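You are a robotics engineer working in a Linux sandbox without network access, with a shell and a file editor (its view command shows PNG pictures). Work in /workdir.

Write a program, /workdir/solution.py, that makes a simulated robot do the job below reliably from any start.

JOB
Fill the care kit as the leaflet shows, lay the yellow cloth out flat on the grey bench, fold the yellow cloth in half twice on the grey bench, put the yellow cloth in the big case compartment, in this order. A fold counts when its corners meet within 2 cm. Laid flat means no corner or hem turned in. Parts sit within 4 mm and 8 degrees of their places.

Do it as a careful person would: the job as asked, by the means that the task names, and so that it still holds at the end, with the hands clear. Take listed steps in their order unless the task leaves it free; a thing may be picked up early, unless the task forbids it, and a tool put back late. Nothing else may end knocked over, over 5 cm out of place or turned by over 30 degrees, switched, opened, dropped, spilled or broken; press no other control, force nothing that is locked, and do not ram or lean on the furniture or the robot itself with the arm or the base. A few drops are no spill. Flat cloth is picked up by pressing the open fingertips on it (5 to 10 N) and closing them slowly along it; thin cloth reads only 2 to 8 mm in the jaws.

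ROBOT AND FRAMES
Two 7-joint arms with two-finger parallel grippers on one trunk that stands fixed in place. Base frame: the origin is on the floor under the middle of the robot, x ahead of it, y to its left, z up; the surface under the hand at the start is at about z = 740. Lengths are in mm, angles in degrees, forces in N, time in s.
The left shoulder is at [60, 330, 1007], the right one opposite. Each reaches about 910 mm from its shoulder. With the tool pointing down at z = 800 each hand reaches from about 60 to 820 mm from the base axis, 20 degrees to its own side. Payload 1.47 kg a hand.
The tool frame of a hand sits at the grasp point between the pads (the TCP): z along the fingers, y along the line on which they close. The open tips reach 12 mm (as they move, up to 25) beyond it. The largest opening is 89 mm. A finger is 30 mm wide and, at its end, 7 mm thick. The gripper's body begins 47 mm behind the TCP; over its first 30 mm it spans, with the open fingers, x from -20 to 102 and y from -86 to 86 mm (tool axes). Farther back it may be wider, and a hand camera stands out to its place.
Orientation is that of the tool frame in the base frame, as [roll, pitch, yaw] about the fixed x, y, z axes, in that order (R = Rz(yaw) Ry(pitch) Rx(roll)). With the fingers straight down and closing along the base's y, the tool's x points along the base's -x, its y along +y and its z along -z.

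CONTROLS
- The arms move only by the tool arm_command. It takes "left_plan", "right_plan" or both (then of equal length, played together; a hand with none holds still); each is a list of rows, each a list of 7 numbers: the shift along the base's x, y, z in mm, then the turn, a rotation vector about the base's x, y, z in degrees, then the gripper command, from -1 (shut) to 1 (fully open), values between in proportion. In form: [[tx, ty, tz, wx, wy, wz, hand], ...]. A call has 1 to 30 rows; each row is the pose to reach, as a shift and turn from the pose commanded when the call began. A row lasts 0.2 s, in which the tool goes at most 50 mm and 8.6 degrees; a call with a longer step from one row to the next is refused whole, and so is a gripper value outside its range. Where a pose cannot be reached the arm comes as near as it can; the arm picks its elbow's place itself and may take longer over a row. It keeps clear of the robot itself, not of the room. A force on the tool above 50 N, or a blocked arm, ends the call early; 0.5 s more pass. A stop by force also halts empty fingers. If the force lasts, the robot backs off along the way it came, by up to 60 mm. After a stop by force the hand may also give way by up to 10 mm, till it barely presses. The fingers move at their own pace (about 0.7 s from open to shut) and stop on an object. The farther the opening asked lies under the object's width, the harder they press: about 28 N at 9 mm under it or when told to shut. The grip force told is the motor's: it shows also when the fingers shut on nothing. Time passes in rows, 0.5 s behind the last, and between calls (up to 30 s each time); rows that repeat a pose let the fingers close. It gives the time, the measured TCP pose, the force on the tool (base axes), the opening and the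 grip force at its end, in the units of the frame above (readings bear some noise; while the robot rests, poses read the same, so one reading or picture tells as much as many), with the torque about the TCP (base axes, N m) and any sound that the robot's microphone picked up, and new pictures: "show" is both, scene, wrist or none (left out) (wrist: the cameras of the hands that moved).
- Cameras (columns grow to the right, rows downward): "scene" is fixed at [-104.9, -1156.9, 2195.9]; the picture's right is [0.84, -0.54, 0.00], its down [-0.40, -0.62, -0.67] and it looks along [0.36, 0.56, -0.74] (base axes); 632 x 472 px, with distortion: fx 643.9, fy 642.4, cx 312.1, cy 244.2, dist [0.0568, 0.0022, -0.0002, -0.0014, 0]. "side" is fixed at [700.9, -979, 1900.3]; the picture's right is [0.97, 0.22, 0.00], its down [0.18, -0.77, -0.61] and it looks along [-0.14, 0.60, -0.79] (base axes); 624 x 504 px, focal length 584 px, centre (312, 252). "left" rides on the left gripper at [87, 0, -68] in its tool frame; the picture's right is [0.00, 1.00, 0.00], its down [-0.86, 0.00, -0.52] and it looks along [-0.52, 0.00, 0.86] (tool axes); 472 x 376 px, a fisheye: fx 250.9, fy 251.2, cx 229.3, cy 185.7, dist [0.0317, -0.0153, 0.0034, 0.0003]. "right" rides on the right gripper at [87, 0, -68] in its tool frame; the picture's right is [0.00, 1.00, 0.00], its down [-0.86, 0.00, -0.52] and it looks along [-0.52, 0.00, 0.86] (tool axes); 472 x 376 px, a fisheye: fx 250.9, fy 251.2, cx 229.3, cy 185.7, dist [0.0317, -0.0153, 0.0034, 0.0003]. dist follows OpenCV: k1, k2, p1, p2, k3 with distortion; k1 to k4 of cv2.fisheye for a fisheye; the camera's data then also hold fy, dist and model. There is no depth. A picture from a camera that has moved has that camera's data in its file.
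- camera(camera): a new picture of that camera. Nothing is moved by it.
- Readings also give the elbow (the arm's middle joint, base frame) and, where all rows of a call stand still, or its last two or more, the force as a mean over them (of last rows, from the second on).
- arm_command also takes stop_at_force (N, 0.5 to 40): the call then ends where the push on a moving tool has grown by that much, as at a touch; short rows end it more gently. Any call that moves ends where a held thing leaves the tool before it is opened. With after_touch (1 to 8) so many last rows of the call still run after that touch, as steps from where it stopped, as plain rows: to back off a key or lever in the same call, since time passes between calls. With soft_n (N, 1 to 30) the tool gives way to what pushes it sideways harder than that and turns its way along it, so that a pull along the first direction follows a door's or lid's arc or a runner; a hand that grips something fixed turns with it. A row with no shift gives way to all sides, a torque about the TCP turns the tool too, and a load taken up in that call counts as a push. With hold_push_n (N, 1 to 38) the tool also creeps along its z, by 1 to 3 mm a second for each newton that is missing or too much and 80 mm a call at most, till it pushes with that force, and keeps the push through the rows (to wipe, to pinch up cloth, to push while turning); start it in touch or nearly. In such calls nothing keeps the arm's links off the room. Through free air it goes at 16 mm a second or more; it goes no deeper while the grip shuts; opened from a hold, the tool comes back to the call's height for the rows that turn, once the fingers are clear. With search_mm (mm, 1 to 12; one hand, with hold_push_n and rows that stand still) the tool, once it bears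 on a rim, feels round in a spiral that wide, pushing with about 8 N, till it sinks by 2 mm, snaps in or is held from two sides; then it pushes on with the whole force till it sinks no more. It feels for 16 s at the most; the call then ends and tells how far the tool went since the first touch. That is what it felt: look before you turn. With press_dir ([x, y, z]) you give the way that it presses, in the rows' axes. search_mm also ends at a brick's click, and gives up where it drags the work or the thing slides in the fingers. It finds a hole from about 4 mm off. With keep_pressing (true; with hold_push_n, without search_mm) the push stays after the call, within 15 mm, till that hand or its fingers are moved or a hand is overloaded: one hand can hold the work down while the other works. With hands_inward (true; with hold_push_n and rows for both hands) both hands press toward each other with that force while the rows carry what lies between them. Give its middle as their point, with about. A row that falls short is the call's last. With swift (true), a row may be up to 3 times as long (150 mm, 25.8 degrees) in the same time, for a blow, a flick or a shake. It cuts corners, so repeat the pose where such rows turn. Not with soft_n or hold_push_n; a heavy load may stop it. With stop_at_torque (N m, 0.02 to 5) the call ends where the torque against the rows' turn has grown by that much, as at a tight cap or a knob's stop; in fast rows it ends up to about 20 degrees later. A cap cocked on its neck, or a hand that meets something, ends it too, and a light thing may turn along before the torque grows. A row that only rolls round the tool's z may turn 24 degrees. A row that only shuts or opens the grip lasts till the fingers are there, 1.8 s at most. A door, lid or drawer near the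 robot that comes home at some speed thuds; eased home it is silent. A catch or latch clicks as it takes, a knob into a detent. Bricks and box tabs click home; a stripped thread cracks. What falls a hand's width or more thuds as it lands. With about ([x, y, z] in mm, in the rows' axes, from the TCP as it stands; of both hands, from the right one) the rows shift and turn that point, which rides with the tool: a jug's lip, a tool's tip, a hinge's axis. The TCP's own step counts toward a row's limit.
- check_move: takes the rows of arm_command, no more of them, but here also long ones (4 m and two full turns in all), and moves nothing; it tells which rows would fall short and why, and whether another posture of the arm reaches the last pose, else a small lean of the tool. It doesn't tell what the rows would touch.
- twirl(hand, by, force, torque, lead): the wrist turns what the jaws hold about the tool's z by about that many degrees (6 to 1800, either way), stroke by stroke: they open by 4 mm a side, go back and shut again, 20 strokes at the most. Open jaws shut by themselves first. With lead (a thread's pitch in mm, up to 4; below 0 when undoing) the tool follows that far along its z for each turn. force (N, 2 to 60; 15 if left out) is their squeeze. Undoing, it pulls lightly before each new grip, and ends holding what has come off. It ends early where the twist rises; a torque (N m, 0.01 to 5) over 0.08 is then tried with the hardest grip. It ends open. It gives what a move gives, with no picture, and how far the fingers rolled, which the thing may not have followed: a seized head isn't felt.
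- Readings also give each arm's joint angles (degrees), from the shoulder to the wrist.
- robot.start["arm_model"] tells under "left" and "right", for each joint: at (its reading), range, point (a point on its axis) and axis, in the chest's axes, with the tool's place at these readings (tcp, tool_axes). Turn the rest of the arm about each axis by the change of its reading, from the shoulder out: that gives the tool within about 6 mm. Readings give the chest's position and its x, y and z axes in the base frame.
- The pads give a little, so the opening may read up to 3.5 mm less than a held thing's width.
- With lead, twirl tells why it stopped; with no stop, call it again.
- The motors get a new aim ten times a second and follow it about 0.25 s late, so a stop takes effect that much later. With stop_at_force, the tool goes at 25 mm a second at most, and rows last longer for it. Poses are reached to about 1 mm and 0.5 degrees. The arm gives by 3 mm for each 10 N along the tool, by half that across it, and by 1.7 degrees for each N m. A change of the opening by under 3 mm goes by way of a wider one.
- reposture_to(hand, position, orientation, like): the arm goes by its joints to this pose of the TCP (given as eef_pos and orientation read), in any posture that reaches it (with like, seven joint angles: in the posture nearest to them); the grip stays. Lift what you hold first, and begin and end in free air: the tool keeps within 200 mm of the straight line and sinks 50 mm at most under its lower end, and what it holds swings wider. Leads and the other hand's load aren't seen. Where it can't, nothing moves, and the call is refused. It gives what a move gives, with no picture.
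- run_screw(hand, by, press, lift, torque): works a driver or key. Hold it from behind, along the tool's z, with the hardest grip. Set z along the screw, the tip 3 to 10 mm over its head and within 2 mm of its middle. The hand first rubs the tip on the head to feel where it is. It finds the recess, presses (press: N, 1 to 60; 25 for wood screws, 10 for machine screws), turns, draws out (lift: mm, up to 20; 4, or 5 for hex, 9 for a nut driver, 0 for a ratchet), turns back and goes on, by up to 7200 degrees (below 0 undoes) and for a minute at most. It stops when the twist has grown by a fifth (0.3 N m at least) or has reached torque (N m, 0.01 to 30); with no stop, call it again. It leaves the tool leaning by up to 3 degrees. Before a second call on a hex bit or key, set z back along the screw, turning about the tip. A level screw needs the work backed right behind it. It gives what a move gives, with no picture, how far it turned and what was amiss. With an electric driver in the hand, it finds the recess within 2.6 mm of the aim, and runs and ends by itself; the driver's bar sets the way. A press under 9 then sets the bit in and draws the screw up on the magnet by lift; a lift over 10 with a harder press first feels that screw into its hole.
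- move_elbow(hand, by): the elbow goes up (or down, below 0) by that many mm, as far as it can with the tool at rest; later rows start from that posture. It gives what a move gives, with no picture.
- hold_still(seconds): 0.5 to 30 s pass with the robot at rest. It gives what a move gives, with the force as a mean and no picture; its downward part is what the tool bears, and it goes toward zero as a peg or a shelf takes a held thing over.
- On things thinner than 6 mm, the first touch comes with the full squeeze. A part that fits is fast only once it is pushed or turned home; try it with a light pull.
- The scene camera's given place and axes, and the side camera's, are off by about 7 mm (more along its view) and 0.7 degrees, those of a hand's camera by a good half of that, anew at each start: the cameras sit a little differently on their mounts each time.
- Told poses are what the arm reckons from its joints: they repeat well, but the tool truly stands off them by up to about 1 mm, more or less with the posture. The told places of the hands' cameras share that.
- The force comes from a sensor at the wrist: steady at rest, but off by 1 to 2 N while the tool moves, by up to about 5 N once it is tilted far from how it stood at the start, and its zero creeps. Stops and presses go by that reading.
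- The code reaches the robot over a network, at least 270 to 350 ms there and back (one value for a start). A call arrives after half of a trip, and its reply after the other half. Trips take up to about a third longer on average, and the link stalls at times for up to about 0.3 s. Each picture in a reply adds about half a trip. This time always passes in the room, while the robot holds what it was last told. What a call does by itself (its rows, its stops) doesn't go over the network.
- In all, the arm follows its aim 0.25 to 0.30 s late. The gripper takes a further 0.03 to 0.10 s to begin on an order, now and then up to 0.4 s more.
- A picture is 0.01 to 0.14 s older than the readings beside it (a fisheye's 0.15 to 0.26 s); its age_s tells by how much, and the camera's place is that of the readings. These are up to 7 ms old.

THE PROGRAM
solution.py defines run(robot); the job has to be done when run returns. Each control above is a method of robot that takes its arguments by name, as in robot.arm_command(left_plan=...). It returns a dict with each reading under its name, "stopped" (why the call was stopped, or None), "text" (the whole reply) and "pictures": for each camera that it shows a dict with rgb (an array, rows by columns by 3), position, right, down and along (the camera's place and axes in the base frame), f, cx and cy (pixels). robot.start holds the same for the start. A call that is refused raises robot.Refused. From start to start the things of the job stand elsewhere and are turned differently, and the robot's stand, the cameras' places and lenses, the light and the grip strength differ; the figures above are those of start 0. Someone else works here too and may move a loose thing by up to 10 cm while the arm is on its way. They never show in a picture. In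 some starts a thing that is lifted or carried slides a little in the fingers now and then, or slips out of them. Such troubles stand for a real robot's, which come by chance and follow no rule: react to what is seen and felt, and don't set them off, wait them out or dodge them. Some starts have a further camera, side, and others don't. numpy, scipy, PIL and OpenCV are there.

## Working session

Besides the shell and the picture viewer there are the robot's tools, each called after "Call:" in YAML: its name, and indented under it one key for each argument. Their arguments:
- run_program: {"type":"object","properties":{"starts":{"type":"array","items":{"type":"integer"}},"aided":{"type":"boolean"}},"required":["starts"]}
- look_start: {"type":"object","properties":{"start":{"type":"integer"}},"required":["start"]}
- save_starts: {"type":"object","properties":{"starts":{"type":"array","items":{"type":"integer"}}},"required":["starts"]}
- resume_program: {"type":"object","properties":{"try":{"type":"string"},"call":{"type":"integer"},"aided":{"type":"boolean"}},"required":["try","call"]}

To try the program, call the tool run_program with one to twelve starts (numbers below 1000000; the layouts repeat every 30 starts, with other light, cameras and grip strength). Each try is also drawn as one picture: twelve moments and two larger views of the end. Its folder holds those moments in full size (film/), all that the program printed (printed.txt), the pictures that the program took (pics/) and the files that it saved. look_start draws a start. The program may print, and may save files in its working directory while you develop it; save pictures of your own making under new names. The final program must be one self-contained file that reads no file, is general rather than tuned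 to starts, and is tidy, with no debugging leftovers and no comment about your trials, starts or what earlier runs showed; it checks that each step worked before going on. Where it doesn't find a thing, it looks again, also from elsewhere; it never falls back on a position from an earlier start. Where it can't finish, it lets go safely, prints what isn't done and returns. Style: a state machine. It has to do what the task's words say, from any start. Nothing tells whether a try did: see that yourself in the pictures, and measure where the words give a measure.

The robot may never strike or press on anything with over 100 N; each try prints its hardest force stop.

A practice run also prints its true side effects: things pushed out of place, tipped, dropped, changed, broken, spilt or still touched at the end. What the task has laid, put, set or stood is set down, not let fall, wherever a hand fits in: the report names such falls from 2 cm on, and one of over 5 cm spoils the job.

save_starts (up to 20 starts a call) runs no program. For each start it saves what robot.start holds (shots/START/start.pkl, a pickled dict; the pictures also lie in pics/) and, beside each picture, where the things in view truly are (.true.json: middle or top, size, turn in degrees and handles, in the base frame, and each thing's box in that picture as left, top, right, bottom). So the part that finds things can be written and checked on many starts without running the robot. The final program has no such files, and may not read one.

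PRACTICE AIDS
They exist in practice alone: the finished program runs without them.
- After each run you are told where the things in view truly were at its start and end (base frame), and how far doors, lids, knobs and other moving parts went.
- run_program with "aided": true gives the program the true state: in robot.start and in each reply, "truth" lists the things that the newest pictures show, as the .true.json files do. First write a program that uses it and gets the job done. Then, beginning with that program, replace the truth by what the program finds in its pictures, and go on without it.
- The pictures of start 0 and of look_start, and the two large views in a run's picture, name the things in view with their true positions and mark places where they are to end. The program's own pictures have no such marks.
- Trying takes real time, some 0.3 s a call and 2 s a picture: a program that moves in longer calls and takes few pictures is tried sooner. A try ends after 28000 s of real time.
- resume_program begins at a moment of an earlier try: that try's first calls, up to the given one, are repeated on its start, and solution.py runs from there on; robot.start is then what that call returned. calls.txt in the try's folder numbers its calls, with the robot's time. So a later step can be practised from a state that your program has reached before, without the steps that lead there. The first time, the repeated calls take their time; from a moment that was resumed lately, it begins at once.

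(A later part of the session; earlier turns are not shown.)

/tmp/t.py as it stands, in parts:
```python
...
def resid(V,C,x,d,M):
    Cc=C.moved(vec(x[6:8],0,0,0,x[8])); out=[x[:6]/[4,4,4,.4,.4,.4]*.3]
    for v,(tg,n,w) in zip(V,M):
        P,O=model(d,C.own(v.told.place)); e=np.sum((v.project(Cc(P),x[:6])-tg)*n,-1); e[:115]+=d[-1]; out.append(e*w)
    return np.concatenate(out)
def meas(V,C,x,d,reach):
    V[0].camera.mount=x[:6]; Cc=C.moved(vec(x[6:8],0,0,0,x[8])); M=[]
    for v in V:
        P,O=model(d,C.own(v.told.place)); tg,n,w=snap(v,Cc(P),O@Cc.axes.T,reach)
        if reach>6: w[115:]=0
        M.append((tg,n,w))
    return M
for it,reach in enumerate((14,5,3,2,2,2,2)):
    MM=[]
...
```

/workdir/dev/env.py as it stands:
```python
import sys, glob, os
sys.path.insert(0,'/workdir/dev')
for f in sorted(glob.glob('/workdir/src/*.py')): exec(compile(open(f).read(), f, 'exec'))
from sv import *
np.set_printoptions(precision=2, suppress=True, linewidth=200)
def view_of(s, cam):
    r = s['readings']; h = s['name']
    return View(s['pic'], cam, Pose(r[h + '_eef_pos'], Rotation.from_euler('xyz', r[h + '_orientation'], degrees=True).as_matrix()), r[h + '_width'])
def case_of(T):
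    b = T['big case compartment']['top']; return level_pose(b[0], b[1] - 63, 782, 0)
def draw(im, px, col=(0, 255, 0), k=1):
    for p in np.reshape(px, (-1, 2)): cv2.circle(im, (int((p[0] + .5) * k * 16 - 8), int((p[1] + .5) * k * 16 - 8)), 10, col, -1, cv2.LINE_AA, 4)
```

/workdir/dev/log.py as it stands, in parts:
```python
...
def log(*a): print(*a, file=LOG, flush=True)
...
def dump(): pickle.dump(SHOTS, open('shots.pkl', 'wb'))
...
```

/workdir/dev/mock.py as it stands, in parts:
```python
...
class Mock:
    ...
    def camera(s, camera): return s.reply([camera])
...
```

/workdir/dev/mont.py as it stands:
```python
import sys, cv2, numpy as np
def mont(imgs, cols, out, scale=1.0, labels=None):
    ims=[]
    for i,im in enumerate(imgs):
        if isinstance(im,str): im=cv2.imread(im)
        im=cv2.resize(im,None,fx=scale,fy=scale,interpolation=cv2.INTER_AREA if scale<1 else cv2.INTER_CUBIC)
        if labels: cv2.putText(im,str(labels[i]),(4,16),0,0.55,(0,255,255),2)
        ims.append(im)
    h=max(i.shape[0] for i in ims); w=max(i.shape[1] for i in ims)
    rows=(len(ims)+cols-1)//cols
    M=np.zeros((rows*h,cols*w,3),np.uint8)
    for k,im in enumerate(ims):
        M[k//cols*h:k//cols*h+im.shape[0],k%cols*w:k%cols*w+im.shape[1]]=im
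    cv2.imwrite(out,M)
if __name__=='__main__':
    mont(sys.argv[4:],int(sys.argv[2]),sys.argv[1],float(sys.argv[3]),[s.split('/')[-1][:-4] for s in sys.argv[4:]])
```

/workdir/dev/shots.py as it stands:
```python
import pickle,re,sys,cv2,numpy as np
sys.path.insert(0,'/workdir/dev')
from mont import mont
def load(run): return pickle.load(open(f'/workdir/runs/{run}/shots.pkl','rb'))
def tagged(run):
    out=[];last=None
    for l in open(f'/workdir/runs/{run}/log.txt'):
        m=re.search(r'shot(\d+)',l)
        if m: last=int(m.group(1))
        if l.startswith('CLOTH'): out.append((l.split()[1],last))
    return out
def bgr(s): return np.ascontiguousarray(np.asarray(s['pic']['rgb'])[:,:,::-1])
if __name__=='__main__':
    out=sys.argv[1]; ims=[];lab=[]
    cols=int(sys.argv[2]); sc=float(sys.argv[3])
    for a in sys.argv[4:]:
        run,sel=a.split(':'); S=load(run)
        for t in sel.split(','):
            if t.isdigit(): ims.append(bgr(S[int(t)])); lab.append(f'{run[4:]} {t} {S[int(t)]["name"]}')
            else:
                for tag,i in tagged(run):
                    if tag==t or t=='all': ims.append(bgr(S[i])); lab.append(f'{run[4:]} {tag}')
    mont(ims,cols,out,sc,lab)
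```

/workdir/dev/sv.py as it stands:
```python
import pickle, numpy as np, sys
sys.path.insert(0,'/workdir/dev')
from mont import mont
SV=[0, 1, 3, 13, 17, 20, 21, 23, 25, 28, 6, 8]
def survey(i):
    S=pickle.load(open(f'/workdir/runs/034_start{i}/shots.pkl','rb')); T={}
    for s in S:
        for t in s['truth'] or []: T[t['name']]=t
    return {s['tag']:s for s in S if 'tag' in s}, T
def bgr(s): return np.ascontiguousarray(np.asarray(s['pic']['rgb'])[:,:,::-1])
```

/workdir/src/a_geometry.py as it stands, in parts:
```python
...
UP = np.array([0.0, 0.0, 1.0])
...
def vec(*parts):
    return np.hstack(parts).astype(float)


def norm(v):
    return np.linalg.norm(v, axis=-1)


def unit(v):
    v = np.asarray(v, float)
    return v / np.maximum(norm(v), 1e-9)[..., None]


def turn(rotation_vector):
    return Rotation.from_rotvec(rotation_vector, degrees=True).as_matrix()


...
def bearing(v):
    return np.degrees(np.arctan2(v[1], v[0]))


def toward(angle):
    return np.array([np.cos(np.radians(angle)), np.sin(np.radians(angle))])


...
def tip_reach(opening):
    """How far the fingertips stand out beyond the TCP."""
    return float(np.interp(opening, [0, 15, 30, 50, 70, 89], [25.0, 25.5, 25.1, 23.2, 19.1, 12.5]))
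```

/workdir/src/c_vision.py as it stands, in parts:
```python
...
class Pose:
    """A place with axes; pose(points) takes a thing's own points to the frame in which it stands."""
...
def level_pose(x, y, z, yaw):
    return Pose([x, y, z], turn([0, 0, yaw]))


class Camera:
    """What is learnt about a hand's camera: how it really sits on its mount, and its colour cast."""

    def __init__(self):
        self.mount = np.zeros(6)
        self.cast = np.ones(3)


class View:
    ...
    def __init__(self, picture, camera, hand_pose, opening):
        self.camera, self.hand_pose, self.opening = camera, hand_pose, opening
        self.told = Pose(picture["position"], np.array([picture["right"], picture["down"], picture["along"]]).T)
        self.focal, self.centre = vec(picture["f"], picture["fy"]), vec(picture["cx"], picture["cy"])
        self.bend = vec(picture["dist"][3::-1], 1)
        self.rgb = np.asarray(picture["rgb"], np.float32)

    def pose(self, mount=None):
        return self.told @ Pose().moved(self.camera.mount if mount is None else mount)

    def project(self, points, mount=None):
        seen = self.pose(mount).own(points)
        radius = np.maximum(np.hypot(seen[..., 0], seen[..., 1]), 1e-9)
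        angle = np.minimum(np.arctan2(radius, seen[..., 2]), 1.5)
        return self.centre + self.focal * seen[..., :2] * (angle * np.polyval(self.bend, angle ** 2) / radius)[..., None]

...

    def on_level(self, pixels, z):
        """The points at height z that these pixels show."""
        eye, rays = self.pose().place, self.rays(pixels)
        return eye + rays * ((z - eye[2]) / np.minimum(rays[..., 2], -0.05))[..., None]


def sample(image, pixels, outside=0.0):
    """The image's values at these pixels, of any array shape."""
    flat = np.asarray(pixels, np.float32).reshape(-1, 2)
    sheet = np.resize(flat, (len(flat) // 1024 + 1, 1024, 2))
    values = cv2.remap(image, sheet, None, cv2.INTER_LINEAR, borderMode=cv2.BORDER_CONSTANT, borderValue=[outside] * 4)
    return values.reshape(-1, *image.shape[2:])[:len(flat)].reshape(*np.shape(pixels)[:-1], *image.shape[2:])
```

```bash
cd /workdir; cat > /tmp/t2.py <<'EOF'
src=open('/tmp/t.py').read().split('for it,reach')[0]; exec(src)
dims=np.array([100,-165,-40,-61.7,-127.2,28.2,7.7,-129.1,21.8,67.1,-128.2,15.85,-47.8,-66.5,15.9,31.5,29.5,-67.4,18.8,77.1,-70.6,12.8,0])
for i,(V,C,x) in list(zip(SV,allv))[:6]:
    for v in V:
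        x=np.zeros(9)
        for reach in (14,5,3,2,2):
            M=meas([v],C,x,dims,reach)
            x[:6]=optimize.least_squares(lambda y:resid([v],C,vec(y,0,0,0),dims,M),x[:6],loss='soft_l1',f_scale=max(.4,reach/5)).x
        e=resid([v],C,x,dims,M)[6:]; w=M[0][2]
        print(i,x[:6],[np.median(q[q!=0]).round(1) if (q!=0).any() else None for q in np.split(e,[25,50,85,115])][:4].__repr__().replace('np.float64',''),np.median(abs(e[e!=0])).round(2))
EOF
python3 /tmp/t2.py
```

```text
0 [ 0.72  3.76 -1.64 -0.17 -0.25 -0.59] [(-0.6), (0.4), (0.1), (0.3)] 0.26
0 [-2.29  5.44 -2.17  0.53  0.36 -0.35] [None, (0.6), (0.2), (0.1)] 0.2
0 [-2.67  1.81 -2.44 -0.31  0.53 -0.21] [(-0.5), (0.4), (0.0), (0.1)] 0.22
0 [ 6.06  6.34 -2.08  0.11 -0.53 -0.66] [(-0.2), (0.2), (0.1), (-0.0)] 0.17
1 [ 6.28 -1.06  0.06 -0.35 -0.32 -0.64] [(-0.6), (0.4), (0.3), (-0.0)] 0.26
1 [ 1.03  1.98  0.65  0.11  0.33 -0.78] [None, (0.7), (0.1), (0.1)] 0.21
1 [ 0.02 -1.66 -0.2  -0.63  0.49 -0.63] [(-0.5), (0.4), (0.1), (0.2)] 0.24
1 [ 8.81 -0.35  1.36 -0.31 -0.72 -0.74] [(-0.2), (0.2), (-0.0), (-0.0)] 0.16
3 [ 1.31 -0.4  -6.91 -0.14 -0.37 -0.41] [(-0.6), (0.4), (0.2), (0.1)] 0.25
3 [-0.38  0.47 -5.81  0.07  0.05 -0.36] [None, (0.3), (0.3), (0.1)] 0.19
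3 [-2.34 -1.2  -6.8  -0.37  0.44 -0.3 ] [(-0.4), (0.4), (-0.0), (-0.0)] 0.23
3 [ 5.99  0.11 -7.73 -0.43 -0.74 -0.31] [(-0.2), (0.2), (0.2), (-0.0)] 0.17
13 [ 1.98  2.45  3.92  0.21 -0.08 -0.33] [(-0.5), (0.5), (-0.0), (0.0)] 0.26
13 [-1.17  4.02  3.95  0.39  0.5  -0.33] [None, (0.6), (0.1), (0.1)] 0.19
13 [-1.71  0.03  3.03 -0.38  0.48 -0.31] [(-0.5), (0.4), (0.2), (0.1)] 0.21
13 [ 6.28  3.24  2.79  0.06 -0.25 -0.45] [(-0.3), (0.2), (0.1), (0.1)] 0.18
17 [-1.28  0.39 -6.21 -0.41 -0.06 -1.13] [(-0.5), (0.4), (0.4), (0.1)] 0.33
17 [-4.55  2.41 -6.95  0.37  0.52 -1.16] [None, (0.6), (0.1), (0.1)] 0.25
17 [-5.54 -2.73 -7.11 -0.64  0.86 -0.98] [(-0.4), (0.4), (0.2), (-0.1)] 0.29
17 [ 7.27  4.14 -4.89  0.25 -0.95 -1.45] [(-0.1), (0.3), (0.3), (0.1)] 0.22
20 [-4.03  4.77 -1.25 -0.36 -0.21 -0.77] [(-0.6), (0.4), (0.1), (0.3)] 0.25
20 [-6.92  6.28 -1.29 -0.04  0.41 -0.68] [None, (0.6), (0.1), (0.0)] 0.2
20 [-7.61  2.16 -1.91 -0.89  0.53 -0.54] [(-0.5), (0.4), (0.1), (0.1)] 0.22
20 [ 0.15  3.66 -1.3  -0.64 -0.64 -0.69] [(-0.2), (0.2), (0.2), (0.1)] 0.2
```

```bash
cd /workdir; cat > /tmp/t2.py <<'EOF'
src=open('/tmp/t.py').read().split('for it,reach')[0]; exec(src)
dims=np.array([100,-165,-40,-61.7,-127.2,28.2,7.7,-129.1,21.8,67.1,-128.2,15.85,-47.8,-66.5,15.9,31.5,29.5,-67.4,18.8,77.1,-70.6,12.8,0])
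for i,A in zip(SV,allv):
    V,C,x=A
    for reach in (14,8,4,2,2):
        M=meas(V,C,x,dims,reach)
        for m in M: m[2][115:]=0
        x=optimize.least_squares(lambda y:resid(V,C,y,dims,M),x,loss='soft_l1',f_scale=max(.4,reach/5)).x
    A[2]=x; e=resid(V,C,x,dims,M)[6:]; print(i,x,np.median(abs(e[e!=0])).round(2))
for reach in (4,3,2,2):
    MM=[meas(V,C,x,dims,reach) for V,C,x in allv]
    dims[3:22]=optimize.least_squares(lambda d:np.concatenate([resid(V,C,x,vec(dims[:3],d,0),M) for (V,C,x),M in zip(allv,MM)]),dims[3:22],loss='soft_l1',f_scale=.4,max_nfev=8).x
    print(dims)
for i,(V,C,x),M in zip(SV,allv,MM):
    d=optimize.least_squares(lambda d:resid(V,C,x,vec(dims[:3],d,0),M),dims[3:22],loss='soft_l1',f_scale=.4,max_nfev=8).x
    print(i,(d-dims[3:22]).round(1))
pickle.dump({i:A[2] for i,A in zip(SV,allv)},open('/tmp/mounts.pkl','wb'))
EOF
python3 /tmp/t2.py
```

```text
0 [-0.45  4.06 -2.3   0.12 -0.11  0.34 -0.58 -0.69 -0.06] 0.18
1 [ 4.85  0.22 -0.   -0.09 -1.17  2.93  6.21 -0.11 -3.12] 0.29
3 [-0.89 -2.69 -6.89 -0.75  0.08 -0.04 -1.18  0.14  0.47] 0.13
13 [-1.19  1.27  3.35 -0.07  0.45  0.14 -0.27 -0.15  0.34] 0.15
17 [-1.81  0.22 -6.91 -0.16 -0.16  0.05  0.41 -1.05 -0.53] 0.16
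20 [-5.14  3.34 -1.74 -0.69  0.06 -0.86 -1.8  -0.38  0.83] 0.15
21 [-2.45 -0.83  1.11 -0.56  0.67 -0.55 -1.94 -0.05  0.36] 0.17
23 [ 1.   -1.51 11.58 -0.53  0.6  -0.38 -0.91 -0.27  0.42] 0.17
25 [ 5.18 -4.02  3.75 -0.72  0.33 -0.85 -2.41  0.17  0.78] 0.14
28 [ 1.87 -1.65 -2.49 -0.32  0.5  -0.04 -0.21 -0.2   0.33] 0.14
6 [ 1.41 -0.54  6.26  0.03  0.67  0.2   0.92 -0.38  0.1 ] 0.19
8 [ 2.98  3.74 -0.45 -0.14 -0.   -0.08 -0.96 -0.01  0.24] 0.23
[ 100.   -165.    -40.    -61.37 -126.34   28.2     8.07 -129.34   21.79   67.54 -129.35   15.82  -46.44  -65.84   15.88   31.49   30.9   -67.88   18.77   78.47  -71.88   12.74    0.  ]
[ 100.   -165.    -40.    -61.37 -126.34   28.21    8.07 -129.33   21.8    67.54 -129.35   15.85  -46.4   -65.84   15.89   31.47   30.9   -67.87   18.81   78.46  -71.88   12.82    0.  ]
[ 100.   -165.    -40.    -61.37 -126.34   28.21    8.07 -129.33   21.8    67.54 -129.35   15.85  -46.41  -65.84   15.89   31.47   30.9   -67.87   18.81   78.46  -71.88   12.82    0.  ]
[ 100.   -165.    -40.    -61.37 -126.34   28.21    8.07 -129.33   21.8    67.54 -129.35   15.85  -46.41  -65.84   15.89   31.47   30.9   -67.87   18.81   78.46  -71.88   12.82    0.  ]
0 [-0.1  0.   0.  -0.   0.   0.   0.   0.   0.  -0.   0.  -0.  -0.  -0.   0.   0.   0.1  0.   0. ]
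1 [-0.1  0.1  0.  -0.2 -0.1  0.  -0.1 -0.1  0.  -0.2  0.  -0.  -0.  -0.1 -0.2  0.  -0.1 -0.2  0.1]
3 [ 0.  -0.  -0.  -0.1 -0.   0.  -0.1 -0.   0.   0.   0.1 -0.  -0.1 -0.1  0.1 -0.  -0.1  0.   0. ]
13 [-0.1  0.1 -0.  -0.1  0.  -0.  -0.  -0.   0.  -0.1  0.  -0.   0.  -0.1  0.  -0.  -0.1  0.   0. ]
17 [-0.1 -0.1 -0.1  0.  -0.1 -0.   0.1 -0.1 -0.1  0.  -0.1 -0.  -0.1  0.1 -0.1 -0.1  0.1 -0.  -0.1]
20 [ 0.1 -0.  -0.   0.   0.  -0.   0.   0.1 -0.  -0.  -0.   0.   0.   0.   0.   0.   0.   0.   0. ]
21 [ 0.1  0.   0.1  0.1  0.   0.   0.1  0.  -0.   0.1  0.   0.   0.1  0.1 -0.   0.   0.  -0.1 -0. ]
23 [ 0.1 -0.   0.   0.  -0.   0.  -0.1  0.   0.  -0.   0.   0.   0.1 -0.  -0.   0.1 -0.   0.   0.1]
25 [-0.  -0.1 -0.   0.  -0.  -0.   0.1 -0.  -0.   0.1  0.1  0.  -0.   0.1 -0.  -0.   0.1 -0.  -0. ]
28 [ 0.   0.1 -0.  -0.   0.1  0.  -0.   0.1  0.   0.   0.1 -0.  -0.  -0.1  0.   0.  -0.1  0.1  0. ]
6 [-0.1 -0.   0.  -0.  -0.1 -0.   0.  -0.1  0.  -0.  -0.  -0.   0.  -0.  -0.  -0.   0.1 -0.   0. ]
8 [ 0.   0.   0.   0.   0.1 -0.  -0.   0.1 -0.   0.1 -0.1  0.   0.1  0.1 -0.  -0.   0.  -0.  -0. ]
```

```bash
cd /workdir; cat > /tmp/t3.py <<'EOF'
exec(open('/workdir/dev/env.py').read())
M=pickle.load(open('/tmp/mounts.pkl','rb'))
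PARTS = ['wax tin', 'round sponge', 'oil bottle', 'saddle brush', 'grease tub', 'paint bottle']
def crop(v,c,half=48,n=300):
    eye=v.pose().place; d=unit(c-eye); r=unit(np.cross(d,UP)); u=np.cross(r,d)
    g=np.linspace(-half,half,n); P=c+g[None,:,None]*r-g[:,None,None]*u
    return np.clip(sample(v.rgb,v.project(P)),0,255).astype(np.uint8)[:,:,::-1].copy()
ims=[];lab=[]
for i,k in ((6,0),(3,0),(20,0),(23,1)):
    S,T=survey(i); cam=Camera(); cam.mount=M[i][:6]
    for n in PARTS:
        ims.append(crop(view_of(S[f'{n}:{k}'],cam),np.array(T[n]['centre']))); lab.append(f'{i} {T[n]["tilt"]}')
mont(ims,6,'/workdir/v/a.png',1,lab)
EOF
python3 /tmp/t3.py
```

```text
(no output)
```

View /workdir/v/a.png

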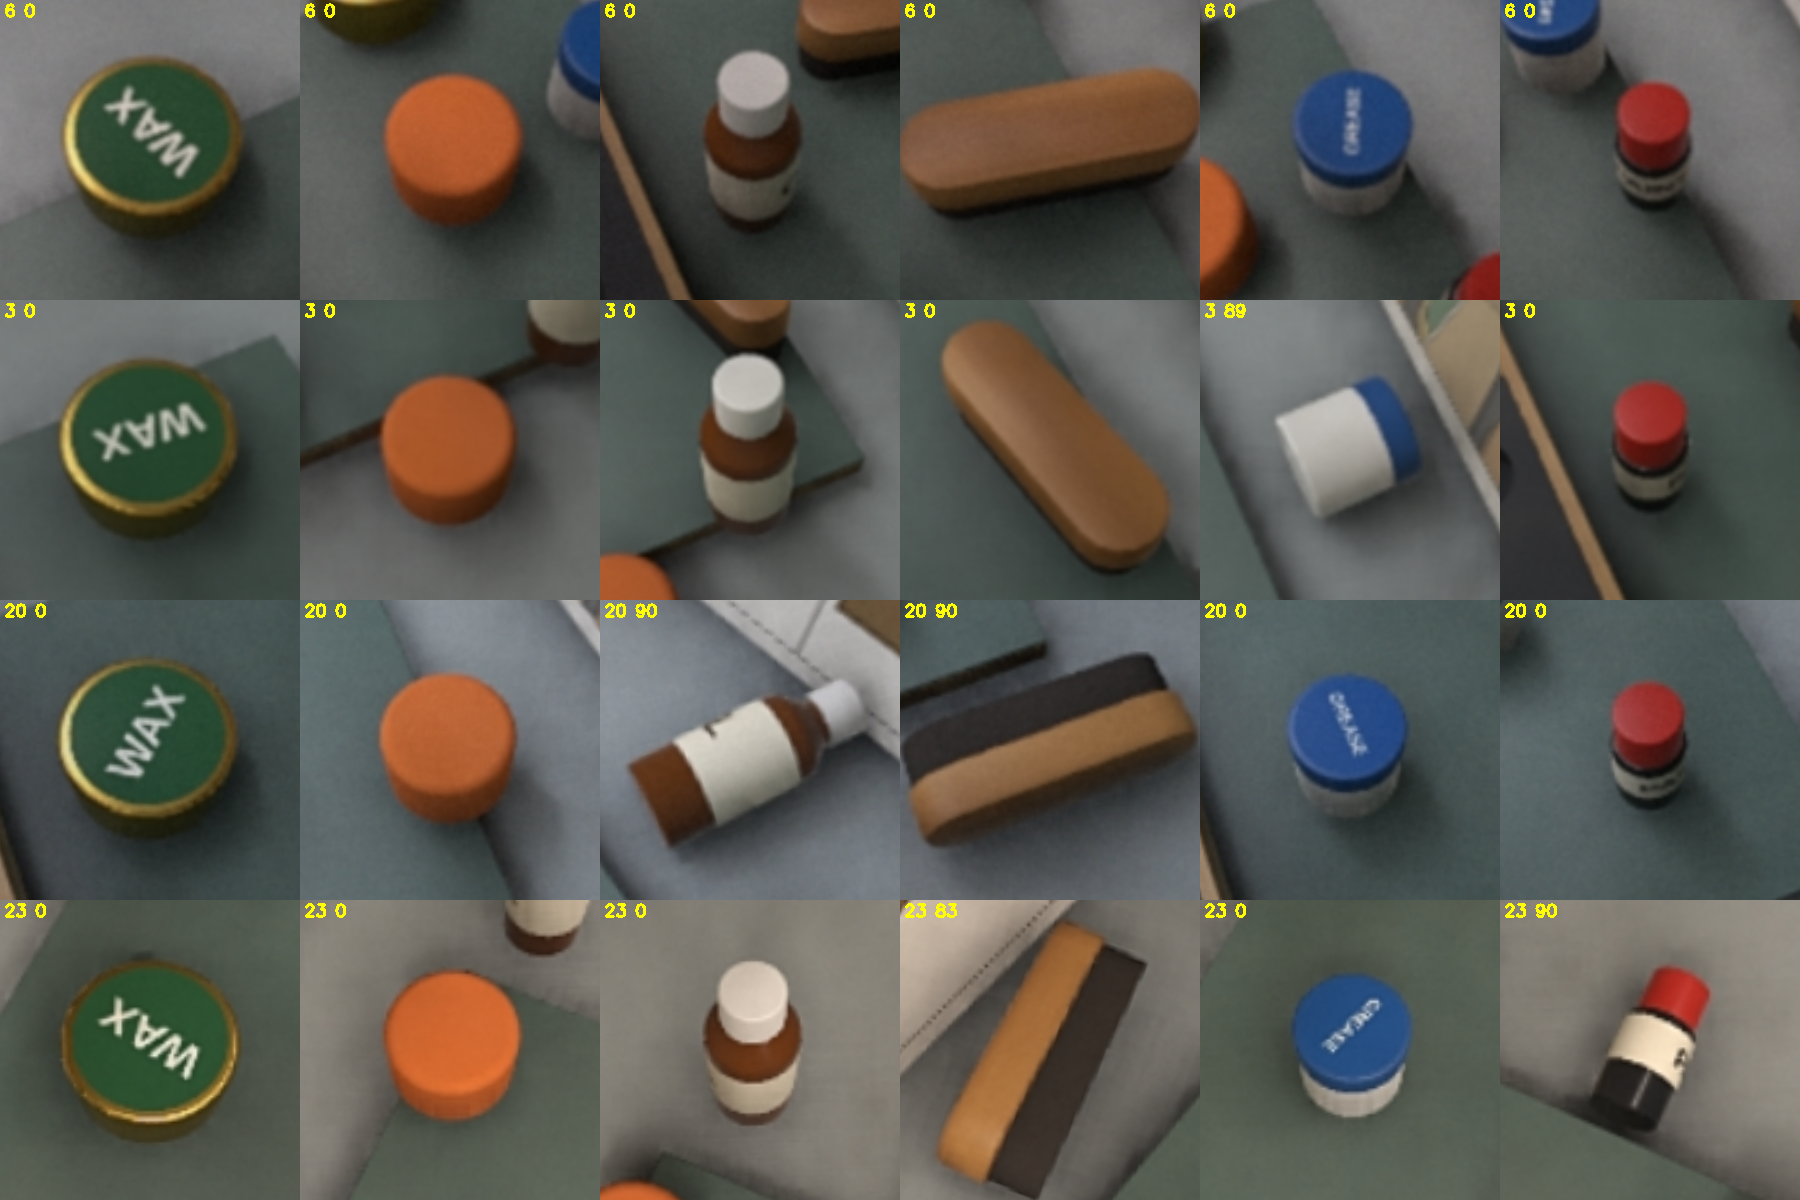

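```bash
cd /workdir; cat > /tmp/t3.py <<'EOF'
exec(open('/workdir/dev/env.py').read())
M=pickle.load(open('/tmp/mounts.pkl','rb'))
def feat(c): c=np.log(c+8); return np.stack([c[...,0]-c[...,1],c[...,2]-c[...,1],c.mean(-1)],-1)
for i in SV[:8]:
    S,T=survey(i); C=case_of(T); out=[]
    for t in ['first','c0','c1','c2','p0','p2','wax tin:0','oil bottle:1','l0','h0']:
        cam=Camera(); v=view_of(S[t],cam)
        px=np.mgrid[5:467:4,5:225:4].reshape(2,-1).T; P=C.own(v.on_level(px,740))
        ok=(P[:,0]>-140)&(P[:,0]<290)&(P[:,1]>-430)&(P[:,1]<800)&(abs(P[:,1])>210)
        f=feat(sample(v.rgb,px)); a=np.median(f[ok],0) if ok.sum()>50 else np.full(3,np.nan)
        fg=np.median(feat(v.rgb[345:370,150:320]).reshape(-1,3),0)
        out.append(f'{a[0]*100:3.0f},{a[1]*100:3.0f},{np.exp(a[2])-8:3.0f}|{np.exp(f[:,2]).mean()-8:3.0f}')
    print(f'{i:2}','  '.join(out))
EOF
python3 /tmp/t3.py
```

```text
 0  -3,  3,132| 97   -2,  3, 94| 61   -3,  3,114| 92  nan,nan,nan| 80   -3,  3,146|115   -2,  3, 96| 80   -3,  4,146|103   -3,  4,137|111  nan,nan,nan| 72   -2,  4,133|114
 1   2, -1,168|123    2, -1,134| 84    1, -1,162|122  nan,nan,nan| 96    1, -1,183|147    2, -1,166|132    1, -0,210|156    2, -2,151|137  nan,nan,nan| 93   -4, -3,178|149
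 3  -2, -2,135|105   -2, -2, 88| 58   -3, -2,109| 84  nan,nan,nan| 71   -3,  0,124|103   -2, -2,113| 94   -3,  0,131| 96   -2, -2,115| 86  nan,nan,nan| 88   -4, -1,169|150
13   1, -3,131| 95    1, -4,104| 65    1, -4,122| 93  nan,nan,nan| 74    1, -2,150|119    1, -4,111| 90    1, -2,153|107    1, -3,118| 88  nan,nan,nan| 89   -2,  1,152|138
17   7, -9,135|100    7, -9,122| 75    7, -9,120| 90  nan,nan,nan| 73    6, -8,161|127    7, -9,135|104    7, -8,156|109    7, -9,134|115  nan,nan,nan| 92   -1, -3,170|145
20  -5,  4,133|100   -4,  3,108| 71   -5,  4,121| 95  nan,nan,nan| 79   -5,  4,141|111   -5,  3,112| 94   -4,  4,141| 94   -4,  3,105| 98  nan,nan,nan| 78   -6,  3,166|145
21  -2,  3,162|119   -1,  3,138| 85   -2,  3,165|133  nan,nan,nan|101   -2,  4,185|147   -2,  3,159|129   -2,  4,196|136   -2,  3,157|145  nan,nan,nan| 90   -7,  7,175|153
23   3, -6,132| 97    4, -7,102| 65    3, -7,134|104  nan,nan,nan| 73    3, -6,153|125    4, -7,113| 95    3, -6,159|111    3, -7,133|114  nan,nan,nan| 85    2, -3,146|127
```

```bash
cd /workdir; cat > src/d_things.py <<'EOF'


# -------------------------------------------------------------------- things

class Part:
    """A part of the kit: a profile turned about its z axis and drawn out along x by stretch to each side.
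    The profile runs from the middle of the bottom to the middle of the top as (radius, z, colour up to there)."""

    def __init__(self, name, pocket, profile, stretch=0.0):
        self.name, self.pocket, self.stretch = name, vec(pocket), stretch
        self.profile = np.array([point[:2] for point in profile], float)
        self.colours = np.array([point[2] for point in profile[1:]])
        self.radius, self.half_height = self.profile.max(0)
        self.slopes = unit(np.diff(self.profile, axis=0) @ [[0, -1], [1, 0]])
        self.skin = self.skin_patches(self.radius / 4.5)

    def around(self, radius, z, spacing):
        """Points round the part at one height, with their level outward directions."""
        count = max(int(2 * np.pi * radius / spacing), 4)
        outward = np.c_[toward((np.arange(count) + 0.5) * 360 / count).T, np.zeros(count)]
        middles = np.sign(outward[:, :1]) * [self.stretch, 0, 0]
        along = np.arange(spacing / 2 - self.stretch, self.stretch, spacing)[:, None] * [1, 0, 0]
        outward = np.vstack([outward, 0 * along + [0, 1, 0], 0 * along - [0, 1, 0]])
        return np.vstack([middles, along, along]) + outward * radius + UP * z, outward

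    def skin_patches(self, spacing):
        """Places, normals times area, and colours of small patches that cover the part."""
        places, normals, colours = [], [], []
        for first, last, slope, colour in zip(self.profile, self.profile[1:], self.slopes, self.colours):
            count = int(np.ceil(norm(last - first) / spacing))
            for radius, z in first + np.outer(np.arange(count) + 0.5, last - first) / count:
                points, outward = self.around(radius, z, spacing)
                area = norm(last - first) / count * (2 * np.pi * radius + 4 * self.stretch) / len(points)
                places.append(points)
                normals.append((outward * slope[0] + UP * slope[1]) * area)
                colours += [colour] * len(points)
        return np.vstack(places), np.vstack(normals), np.array(colours)

    def distance(self, points):
        """Roughly how far points, in the part's own axes, lie outside it."""
        out = np.hypot(np.maximum(abs(points[..., 0]) - self.stretch, 0), points[..., 1])
        radius, z = self.profile[1:-1].T
        return outside_by(np.stack([out - np.interp(points[..., 2], z, radius), abs(points[..., 2]) - self.half_height], -1))

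    def contours(self, eye):
        """Points and directions of the lines that show from an eye (own axes): outlines and changes of colour."""
        points, tangents = [], []
        for k in range(1, len(self.profile) - 1):
            ring, outward = self.around(*self.profile[k], 3.0)
            lower, upper = (np.sum((outward * s[0] + UP * s[1]) * (eye - ring), -1) > 0 for s in self.slopes[k - 1:k + 1])
            shows = (lower != upper) | (lower & (self.colours[k - 1] != self.colours[k]))
            points.append(ring[shows])
            tangents.append(np.cross(UP, outward[shows]))
        for first, last, slope in zip(self.profile, self.profile[1:], self.slopes):
            for radius, z in np.linspace(first, last, int(norm(last - first) / 3) + 2)[1:-1] if slope[0] > 0.5 else []:
                for side in (-1, 1):
                    middle = vec(np.sign(-side * eye[1]) * self.stretch, 0, z)
                    cosine = (radius - slope[1] / slope[0] * (eye[2] - z)) / norm(eye[:2] - middle[:2])
                    if abs(cosine) < 1:
                        outward = vec(toward(bearing(eye - middle) + side * np.degrees(np.arccos(cosine))), 0)
                        points.append([middle + outward * radius])
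                        tangents.append([UP * slope[0] - outward * slope[1]])
        points, tangents = np.vstack(points), np.vstack(tangents)
        sight = points[:, None] + unit(eye - points)[:, None] * np.arange(1, 70, 2)[:, None]
        free = self.distance(sight).min(1) > -0.25
        return points[free], tangents[free]


def outside_by(excess):
    """The distance from a box-like solid, given by how much each of its bounds is exceeded."""
    return norm(np.maximum(excess, 0)) + np.minimum(excess.max(-1), 0)


PARTS = [
    Part("wax tin", (-61.4, -126.3), [
        (0, -13, "gold"), (26.5, -13, "gold"), (27.2, -12, "gold"), (27.5, 11, "gold"), (26, 13, "gold"),
        (24.3, 13, "gold"), (0, 13, "green")]),
    Part("round sponge", (8.1, -129.3), [
        (0, -15, "orange"), (19, -15, "orange"), (21, -13, "orange"), (21, 13, "orange"), (19, 15, "orange"),
        (0, 15, "orange")]),
    Part("oil bottle", (67.5, -129.4), [
        (0, -38, "brown"), (15, -38, "brown"), (15, -21, "brown"), (15, 8, "label"), (15, 12, "brown"),
        (8, 23, "brown"), (9.5, 23.5, "white"), (9.5, 38, "white"), (0, 38, "white")]),
    Part("saddle brush", (-46.4, -65.8), [
        (0, -16.5, "black"), (14, -16.5, "black"), (14, 0, "black"), (15, 0.5, "handle"), (15, 13, "handle"),
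        (12, 16.5, "handle"), (0, 16.5, "handle")], stretch=32),
    Part("grease tub", (30.9, -67.9), [
        (0, -18, "white"), (17.3, -18, "white"), (17.3, 8.5, "white"), (18, 9, "blue"), (18, 18, "blue"),
        (0, 18, "blue")]),
    Part("paint bottle", (78.5, -71.9), [
        (0, -25, "black"), (12, -25, "black"), (12, -12, "black"), (12, 6, "label"), (12, 9, "black"),
        (9.8, 11.5, "black"), (10, 12, "red"), (10, 25, "red"), (0, 25, "red")]),
]
EOF
cat >> dev/env.py <<'EOF'
def true_pose(t):
    return Pose(t['centre'], turn([0, 0, t['yaw']])) if t['tilt'] == 0 else None
def crop(v, c, half=48, n=300, pts=None):
    eye = v.pose().place; d = unit(c - eye); r = unit(np.cross(d, UP)); u = np.cross(r, d)
    g = np.linspace(-half, half, n); P = c + g[None, :, None] * r - g[:, None, None] * u
    im = np.clip(sample(v.rgb, v.project(P)), 0, 255).astype(np.uint8)[:, :, ::-1].copy()
    if pts is not None:
        q = pts - eye; q = q * (norm(c - eye) / (q @ d))[:, None] + eye - c
        draw(im, (np.stack([q @ r, -q @ u], 1) + half) / (2 * half) * (n - 1))
    return im
EOF
cat > /tmp/t3.py <<'EOF'
exec(open('/workdir/dev/env.py').read())
M=pickle.load(open('/tmp/mounts.pkl','rb'))
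def feat(c): c=np.log(c+8); return np.stack([c[...,0]-c[...,1],c[...,2]-c[...,1],c.mean(-1)],-1)
D={}; ims=[]
for i in SV:
    S,T=survey(i); C=case_of(T); cam=Camera(); cam.mount=M[i][:6]
    if i==1: continue
    v=view_of(S['first'],cam); px=np.mgrid[5:467:4,5:225:4].reshape(2,-1).T; P=C.own(v.on_level(px,740))
    ok=(P[:,0]>-140)&(P[:,0]<290)&(P[:,1]>-430)&(P[:,1]<800)&(abs(P[:,1])>210); c=sample(v.rgb,px); g=np.median(c[ok],0)
    c=v.rgb[::3,::3].reshape(-1,3); l=c.mean(1); c=c[(np.ptp(c,axis=1)<0.25*l)&(l>np.percentile(l,50))]; print(i,g,np.median(c,0)/g)
    for t,s in S.items():
        if s['name']!='right': continue
        v=view_of(s,cam); eye=v.pose().place
        def add(name,P):
            px=v.project(P); ok=(px>5).all(1)&(px<[467,225]).all(1); D.setdefault(name,[]).append(feat(sample(v.rgb,px[ok])*140/g))
        add('foam',C(np.random.uniform([-95,-160,0],[95,-45,0],(50,3)))); add('wood',C(np.random.uniform([-85,-20,-25],[85,150,-25],(50,3))))
        L=T.get('care kit leaflet')
        if L: add('paper',level_pose(*L['centre'],L['yaw']+90)(np.random.uniform([0,-200],[1,200],(50,2))@[[193,0,265],[0,1,0]]-[96.5,0,132.5]))
        for p in PARTS:
            X=true_pose(T[p.name])
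            if X is None: continue
            pl,n,col=p.skin; e=X.own(eye); sight=pl[:,None]+unit(e-pl)[:,None]*np.arange(1,70,2)[:,None]
            vis=(np.sum(unit(n)*unit(e-pl),1)>0.3)&(p.distance(sight).min(1)>0)
            for k in set(col): add(k,X(pl[vis&(col==k)]))
            if t==p.name+':0' and len(ims)<18 and i in (6,3,25): ims.append(crop(v,X.place,pts=X(p.contours(e)[0])))
for k,d in D.items():
    d=np.vstack(d); m=np.median(d,0); print(k,len(d),m,np.percentile(d,10,0)-m,np.percentile(d,90,0)-m, np.corrcoef(np.clip(d,np.percentile(d,8,0),np.percentile(d,92,0)).T)[[0,0,1],[1,2,2]])
pickle.dump(D,open('/tmp/cols.pkl','wb'))
mont(ims,6,'/workdir/v/a.png',1,['']*len(ims))
EOF
python3 /tmp/t3.py
```

```text
0 [129. 132. 137.] [1.03 1.03 1.01]
3 [134. 138. 135.] [1.01 1.01 1.01]
13 [135. 133. 128.] [1.01 1.02 1.02]
17 [147. 136. 124.] [1.02 1.03 1.03]
20 [129. 135. 140.] [1.   1.   0.99]
21 [160. 162. 167.] [1. 1. 1.]
23 [139. 134. 125.] [1.04 1.04 1.04]
25 [148. 148. 148.] [1.02 1.02 1.01]
28 [119.  122.  115.5] [0.98 0.99 0.99]
6 [120. 119. 119.] [1.08 1.08 1.08]
8 [174. 149. 132.] [1.02 1.04 1.06]
foam 5560 [0.03 0.03 4.1 ] [-0.02 -0.03 -0.64] [0.03 0.02 0.16] [ 0.07 -0.08  0.1 ]
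wood 4800 [ 0.2  -0.27  4.99] [-0.02 -0.06 -0.17] [0.03 0.05 0.14] [-0.7  -0.67  0.38]
paper 1531 [ 0.06 -0.04  5.02] [-0.02 -0.31 -0.66] [0.2  0.02 0.32] [-0.92 -0.56  0.56]
white 6088 [ 0.03 -0.03  4.92] [-0.05 -0.05 -0.64] [0.02 0.03 0.44] [-0.15  0.56  0.47]
label 7778 [ 0.06 -0.11  4.79] [-0.02 -0.04 -0.58] [0.03 0.03 0.3 ] [-0.16 -0.09  0.5 ]
brown 7204 [ 0.35 -0.3   4.  ] [-0.28 -0.31 -0.44] [0.2  0.22 0.67] [-0.94 -0.57  0.57]
blue 6726 [-0.43  0.44  4.48] [-0.21 -0.26 -0.37] [0.3  0.08 0.42] [-0.94  0.58 -0.49]
black 11665 [ 0.1  -0.08  3.82] [-0.19 -0.22 -0.58] [0.56 0.06 0.54] [-0.26  0.27  0.06]
red 5480 [ 1.17 -0.14  4.24] [-0.49 -0.07 -0.33] [0.13 0.09 0.33] [-0.8  -0.56  0.68]
gold 3208 [ 0.11 -0.53  4.37] [-0.11 -0.27 -0.68] [0.1 0.3 0.7] [-0.55 -0.02  0.48]
green 2838 [-0.41 -0.35  4.3 ] [-0.16 -0.08 -0.22] [0.35 0.28 0.86] [0.81 0.88 0.93]
orange 9891 [ 0.63 -0.59  4.63] [-0.18 -0.06 -0.59] [0.03 0.27 0.16] [-0.94  0.03 -0.11]
handle 26800 [ 0.36 -0.43  4.54] [-0.08 -0.08 -0.34] [0.04 0.15 0.21] [-0.79 -0.15  0.39]
```

View /workdir/v/a.png

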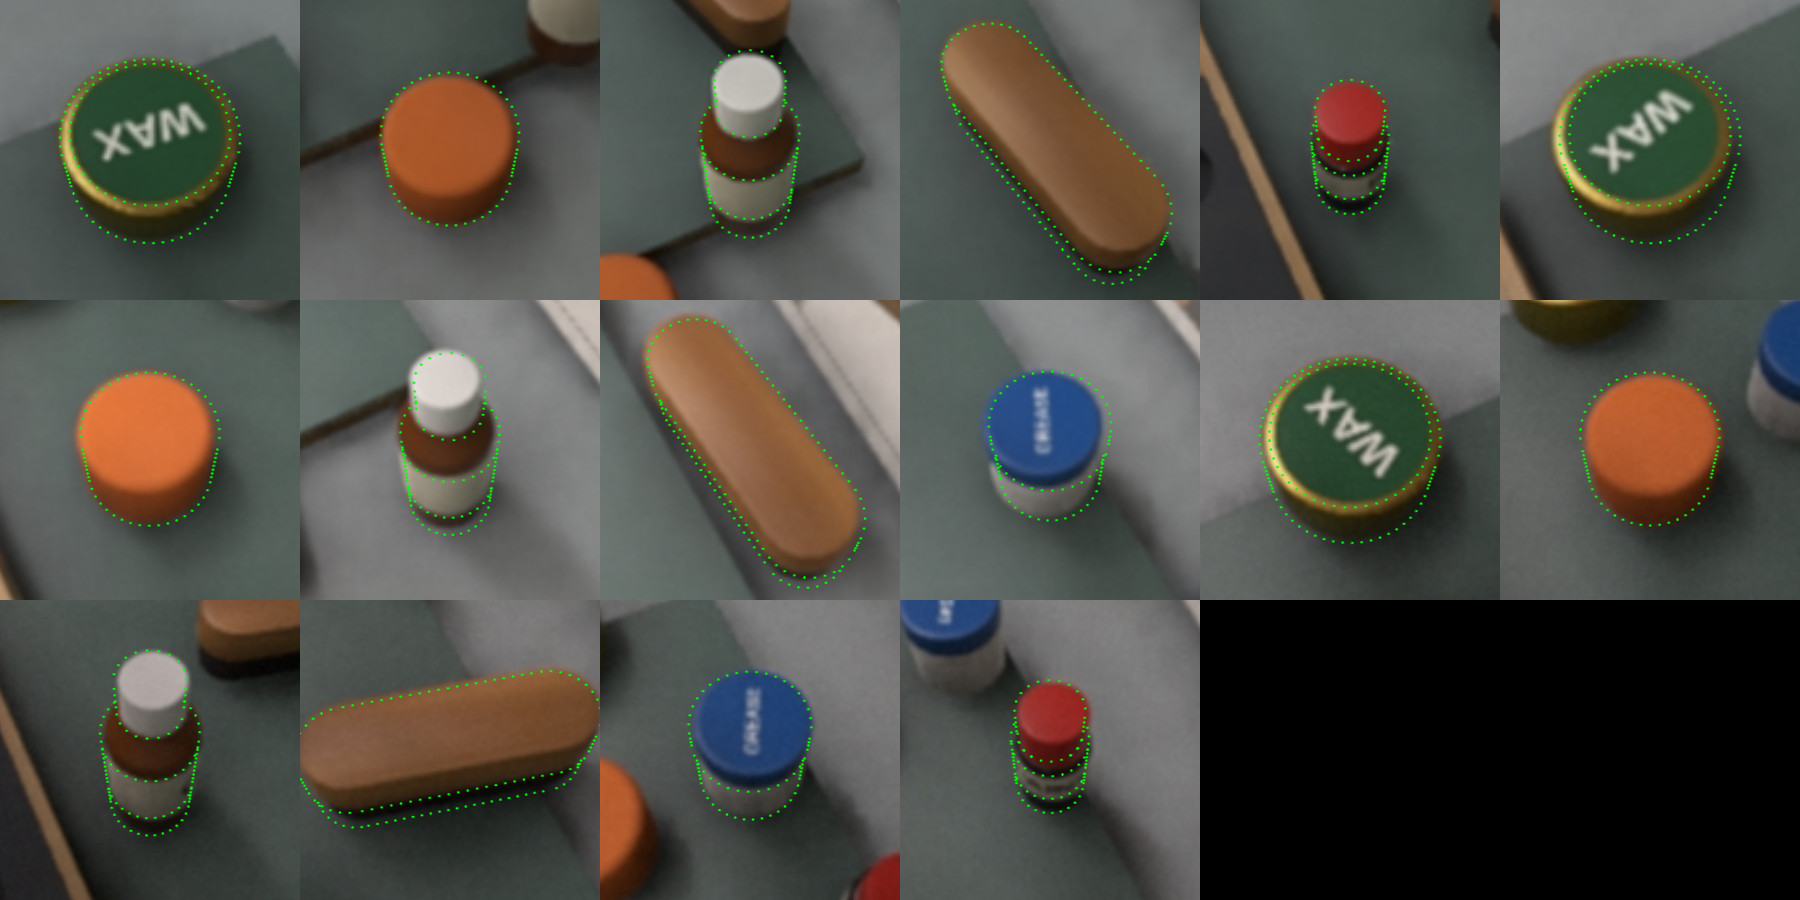

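```bash
cd /workdir; python3 - <<'EOF'
s=open('src/c_vision.py').read()
s=s.replace('''        self.cast = np.ones(3)
''','''        self.gain = None
''')
s=s.replace('''        self.rgb = np.asarray(picture["rgb"], np.float32)
''','''        rgb = np.asarray(picture["rgb"], np.float32)
        if camera.gain is None:
            light = rgb.mean(-1)
            grey = (np.ptp(rgb, axis=-1) < 0.3 * light) & (light > np.median(light))
            camera.gain = 142 / np.median(rgb[grey], axis=0)
        self.rgb = rgb * camera.gain
        self.clear = self.clear_of_hand()
''')
s=s.replace('''    def on_level(self''','''    def clear_of_hand(self):
        """1 where the picture shows the room, 0 on the hand itself and outside the lens's circle."""
        clear = np.zeros(self.rgb.shape[:2], np.float32)
        cv2.circle(clear, tuple(map(int, self.centre)), 268, 1, -1)
        for low, high in hand_boxes(self.opening)[:7]:
            corners = np.stack(np.meshgrid(*np.linspace(low, high, 4).T), -1).reshape(-1, 3)
            cv2.fillConvexPoly(clear, cv2.convexHull(np.int32(self.project(self.hand_pose(corners)))), 0)
        return cv2.erode(clear, np.ones((3, 3)))

    def on_level(self''')
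s=s.replace('''class Camera:''','''def hand_boxes(opening):
    """Boxes that enclose a hand, in its tool axes: fingertips, fingers, knuckles, body, motor, camera, wrist."""
    tip, half = tip_reach(opening), opening / 2
    boxes = [((-15, half, tip - 12), (15, half + 7, tip)), ((-15, half, tip - 40), (15, half + 13, tip - 12)),
             ((-17, half / 2, -70), (17, 58 + 0.32 * opening, tip - 44))]
    boxes += [((x0, -y1, z0), (x1, -y0, z1)) for (x0, y0, z0), (x1, y1, z1) in boxes]
    return np.array(boxes + [((-25, -53, -155), (30, 53, -47)), ((-57, -35, -120), (-25, 35, -83)),
                             ((30, -16, -100), (105, 16, -50)), ((-40, -40, -300), (40, 40, -155))], float)


class Camera:''')
open('src/c_vision.py','w').write(s)
EOF
cat > /tmp/t3.py <<'EOF'
exec(open('/workdir/dev/env.py').read())
M=pickle.load(open('/tmp/mounts.pkl','rb'))
ims=[]
def show(s,cam):
    v=view_of(s,cam); im=np.clip(np.sqrt(v.rgb/255)*290,0,255).astype(np.uint8)[:,:,::-1].copy()
    im=cv2.resize(im,None,fx=2,fy=2); c=cv2.resize(v.clear,None,fx=2,fy=2)>.5
    im[c^ndimage.binary_erosion(c)]=(0,255,0); ims.append(im[250:])
for i in (21,25):
    S,T=survey(i); cam=Camera(); cam.mount=M[i][:6]; show(S['first'],cam)
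import shots
for w0 in (36,2):
  for s in shots.load('027_start9'):
    if s['name']=='right' and abs(s['readings']['right_width']-w0)<3: show(s,Camera()); break
mont(ims,2,'/workdir/v/a.png',1,['']*len(ims))
EOF
python3 /tmp/t3.py
```

```text
(no output)
```

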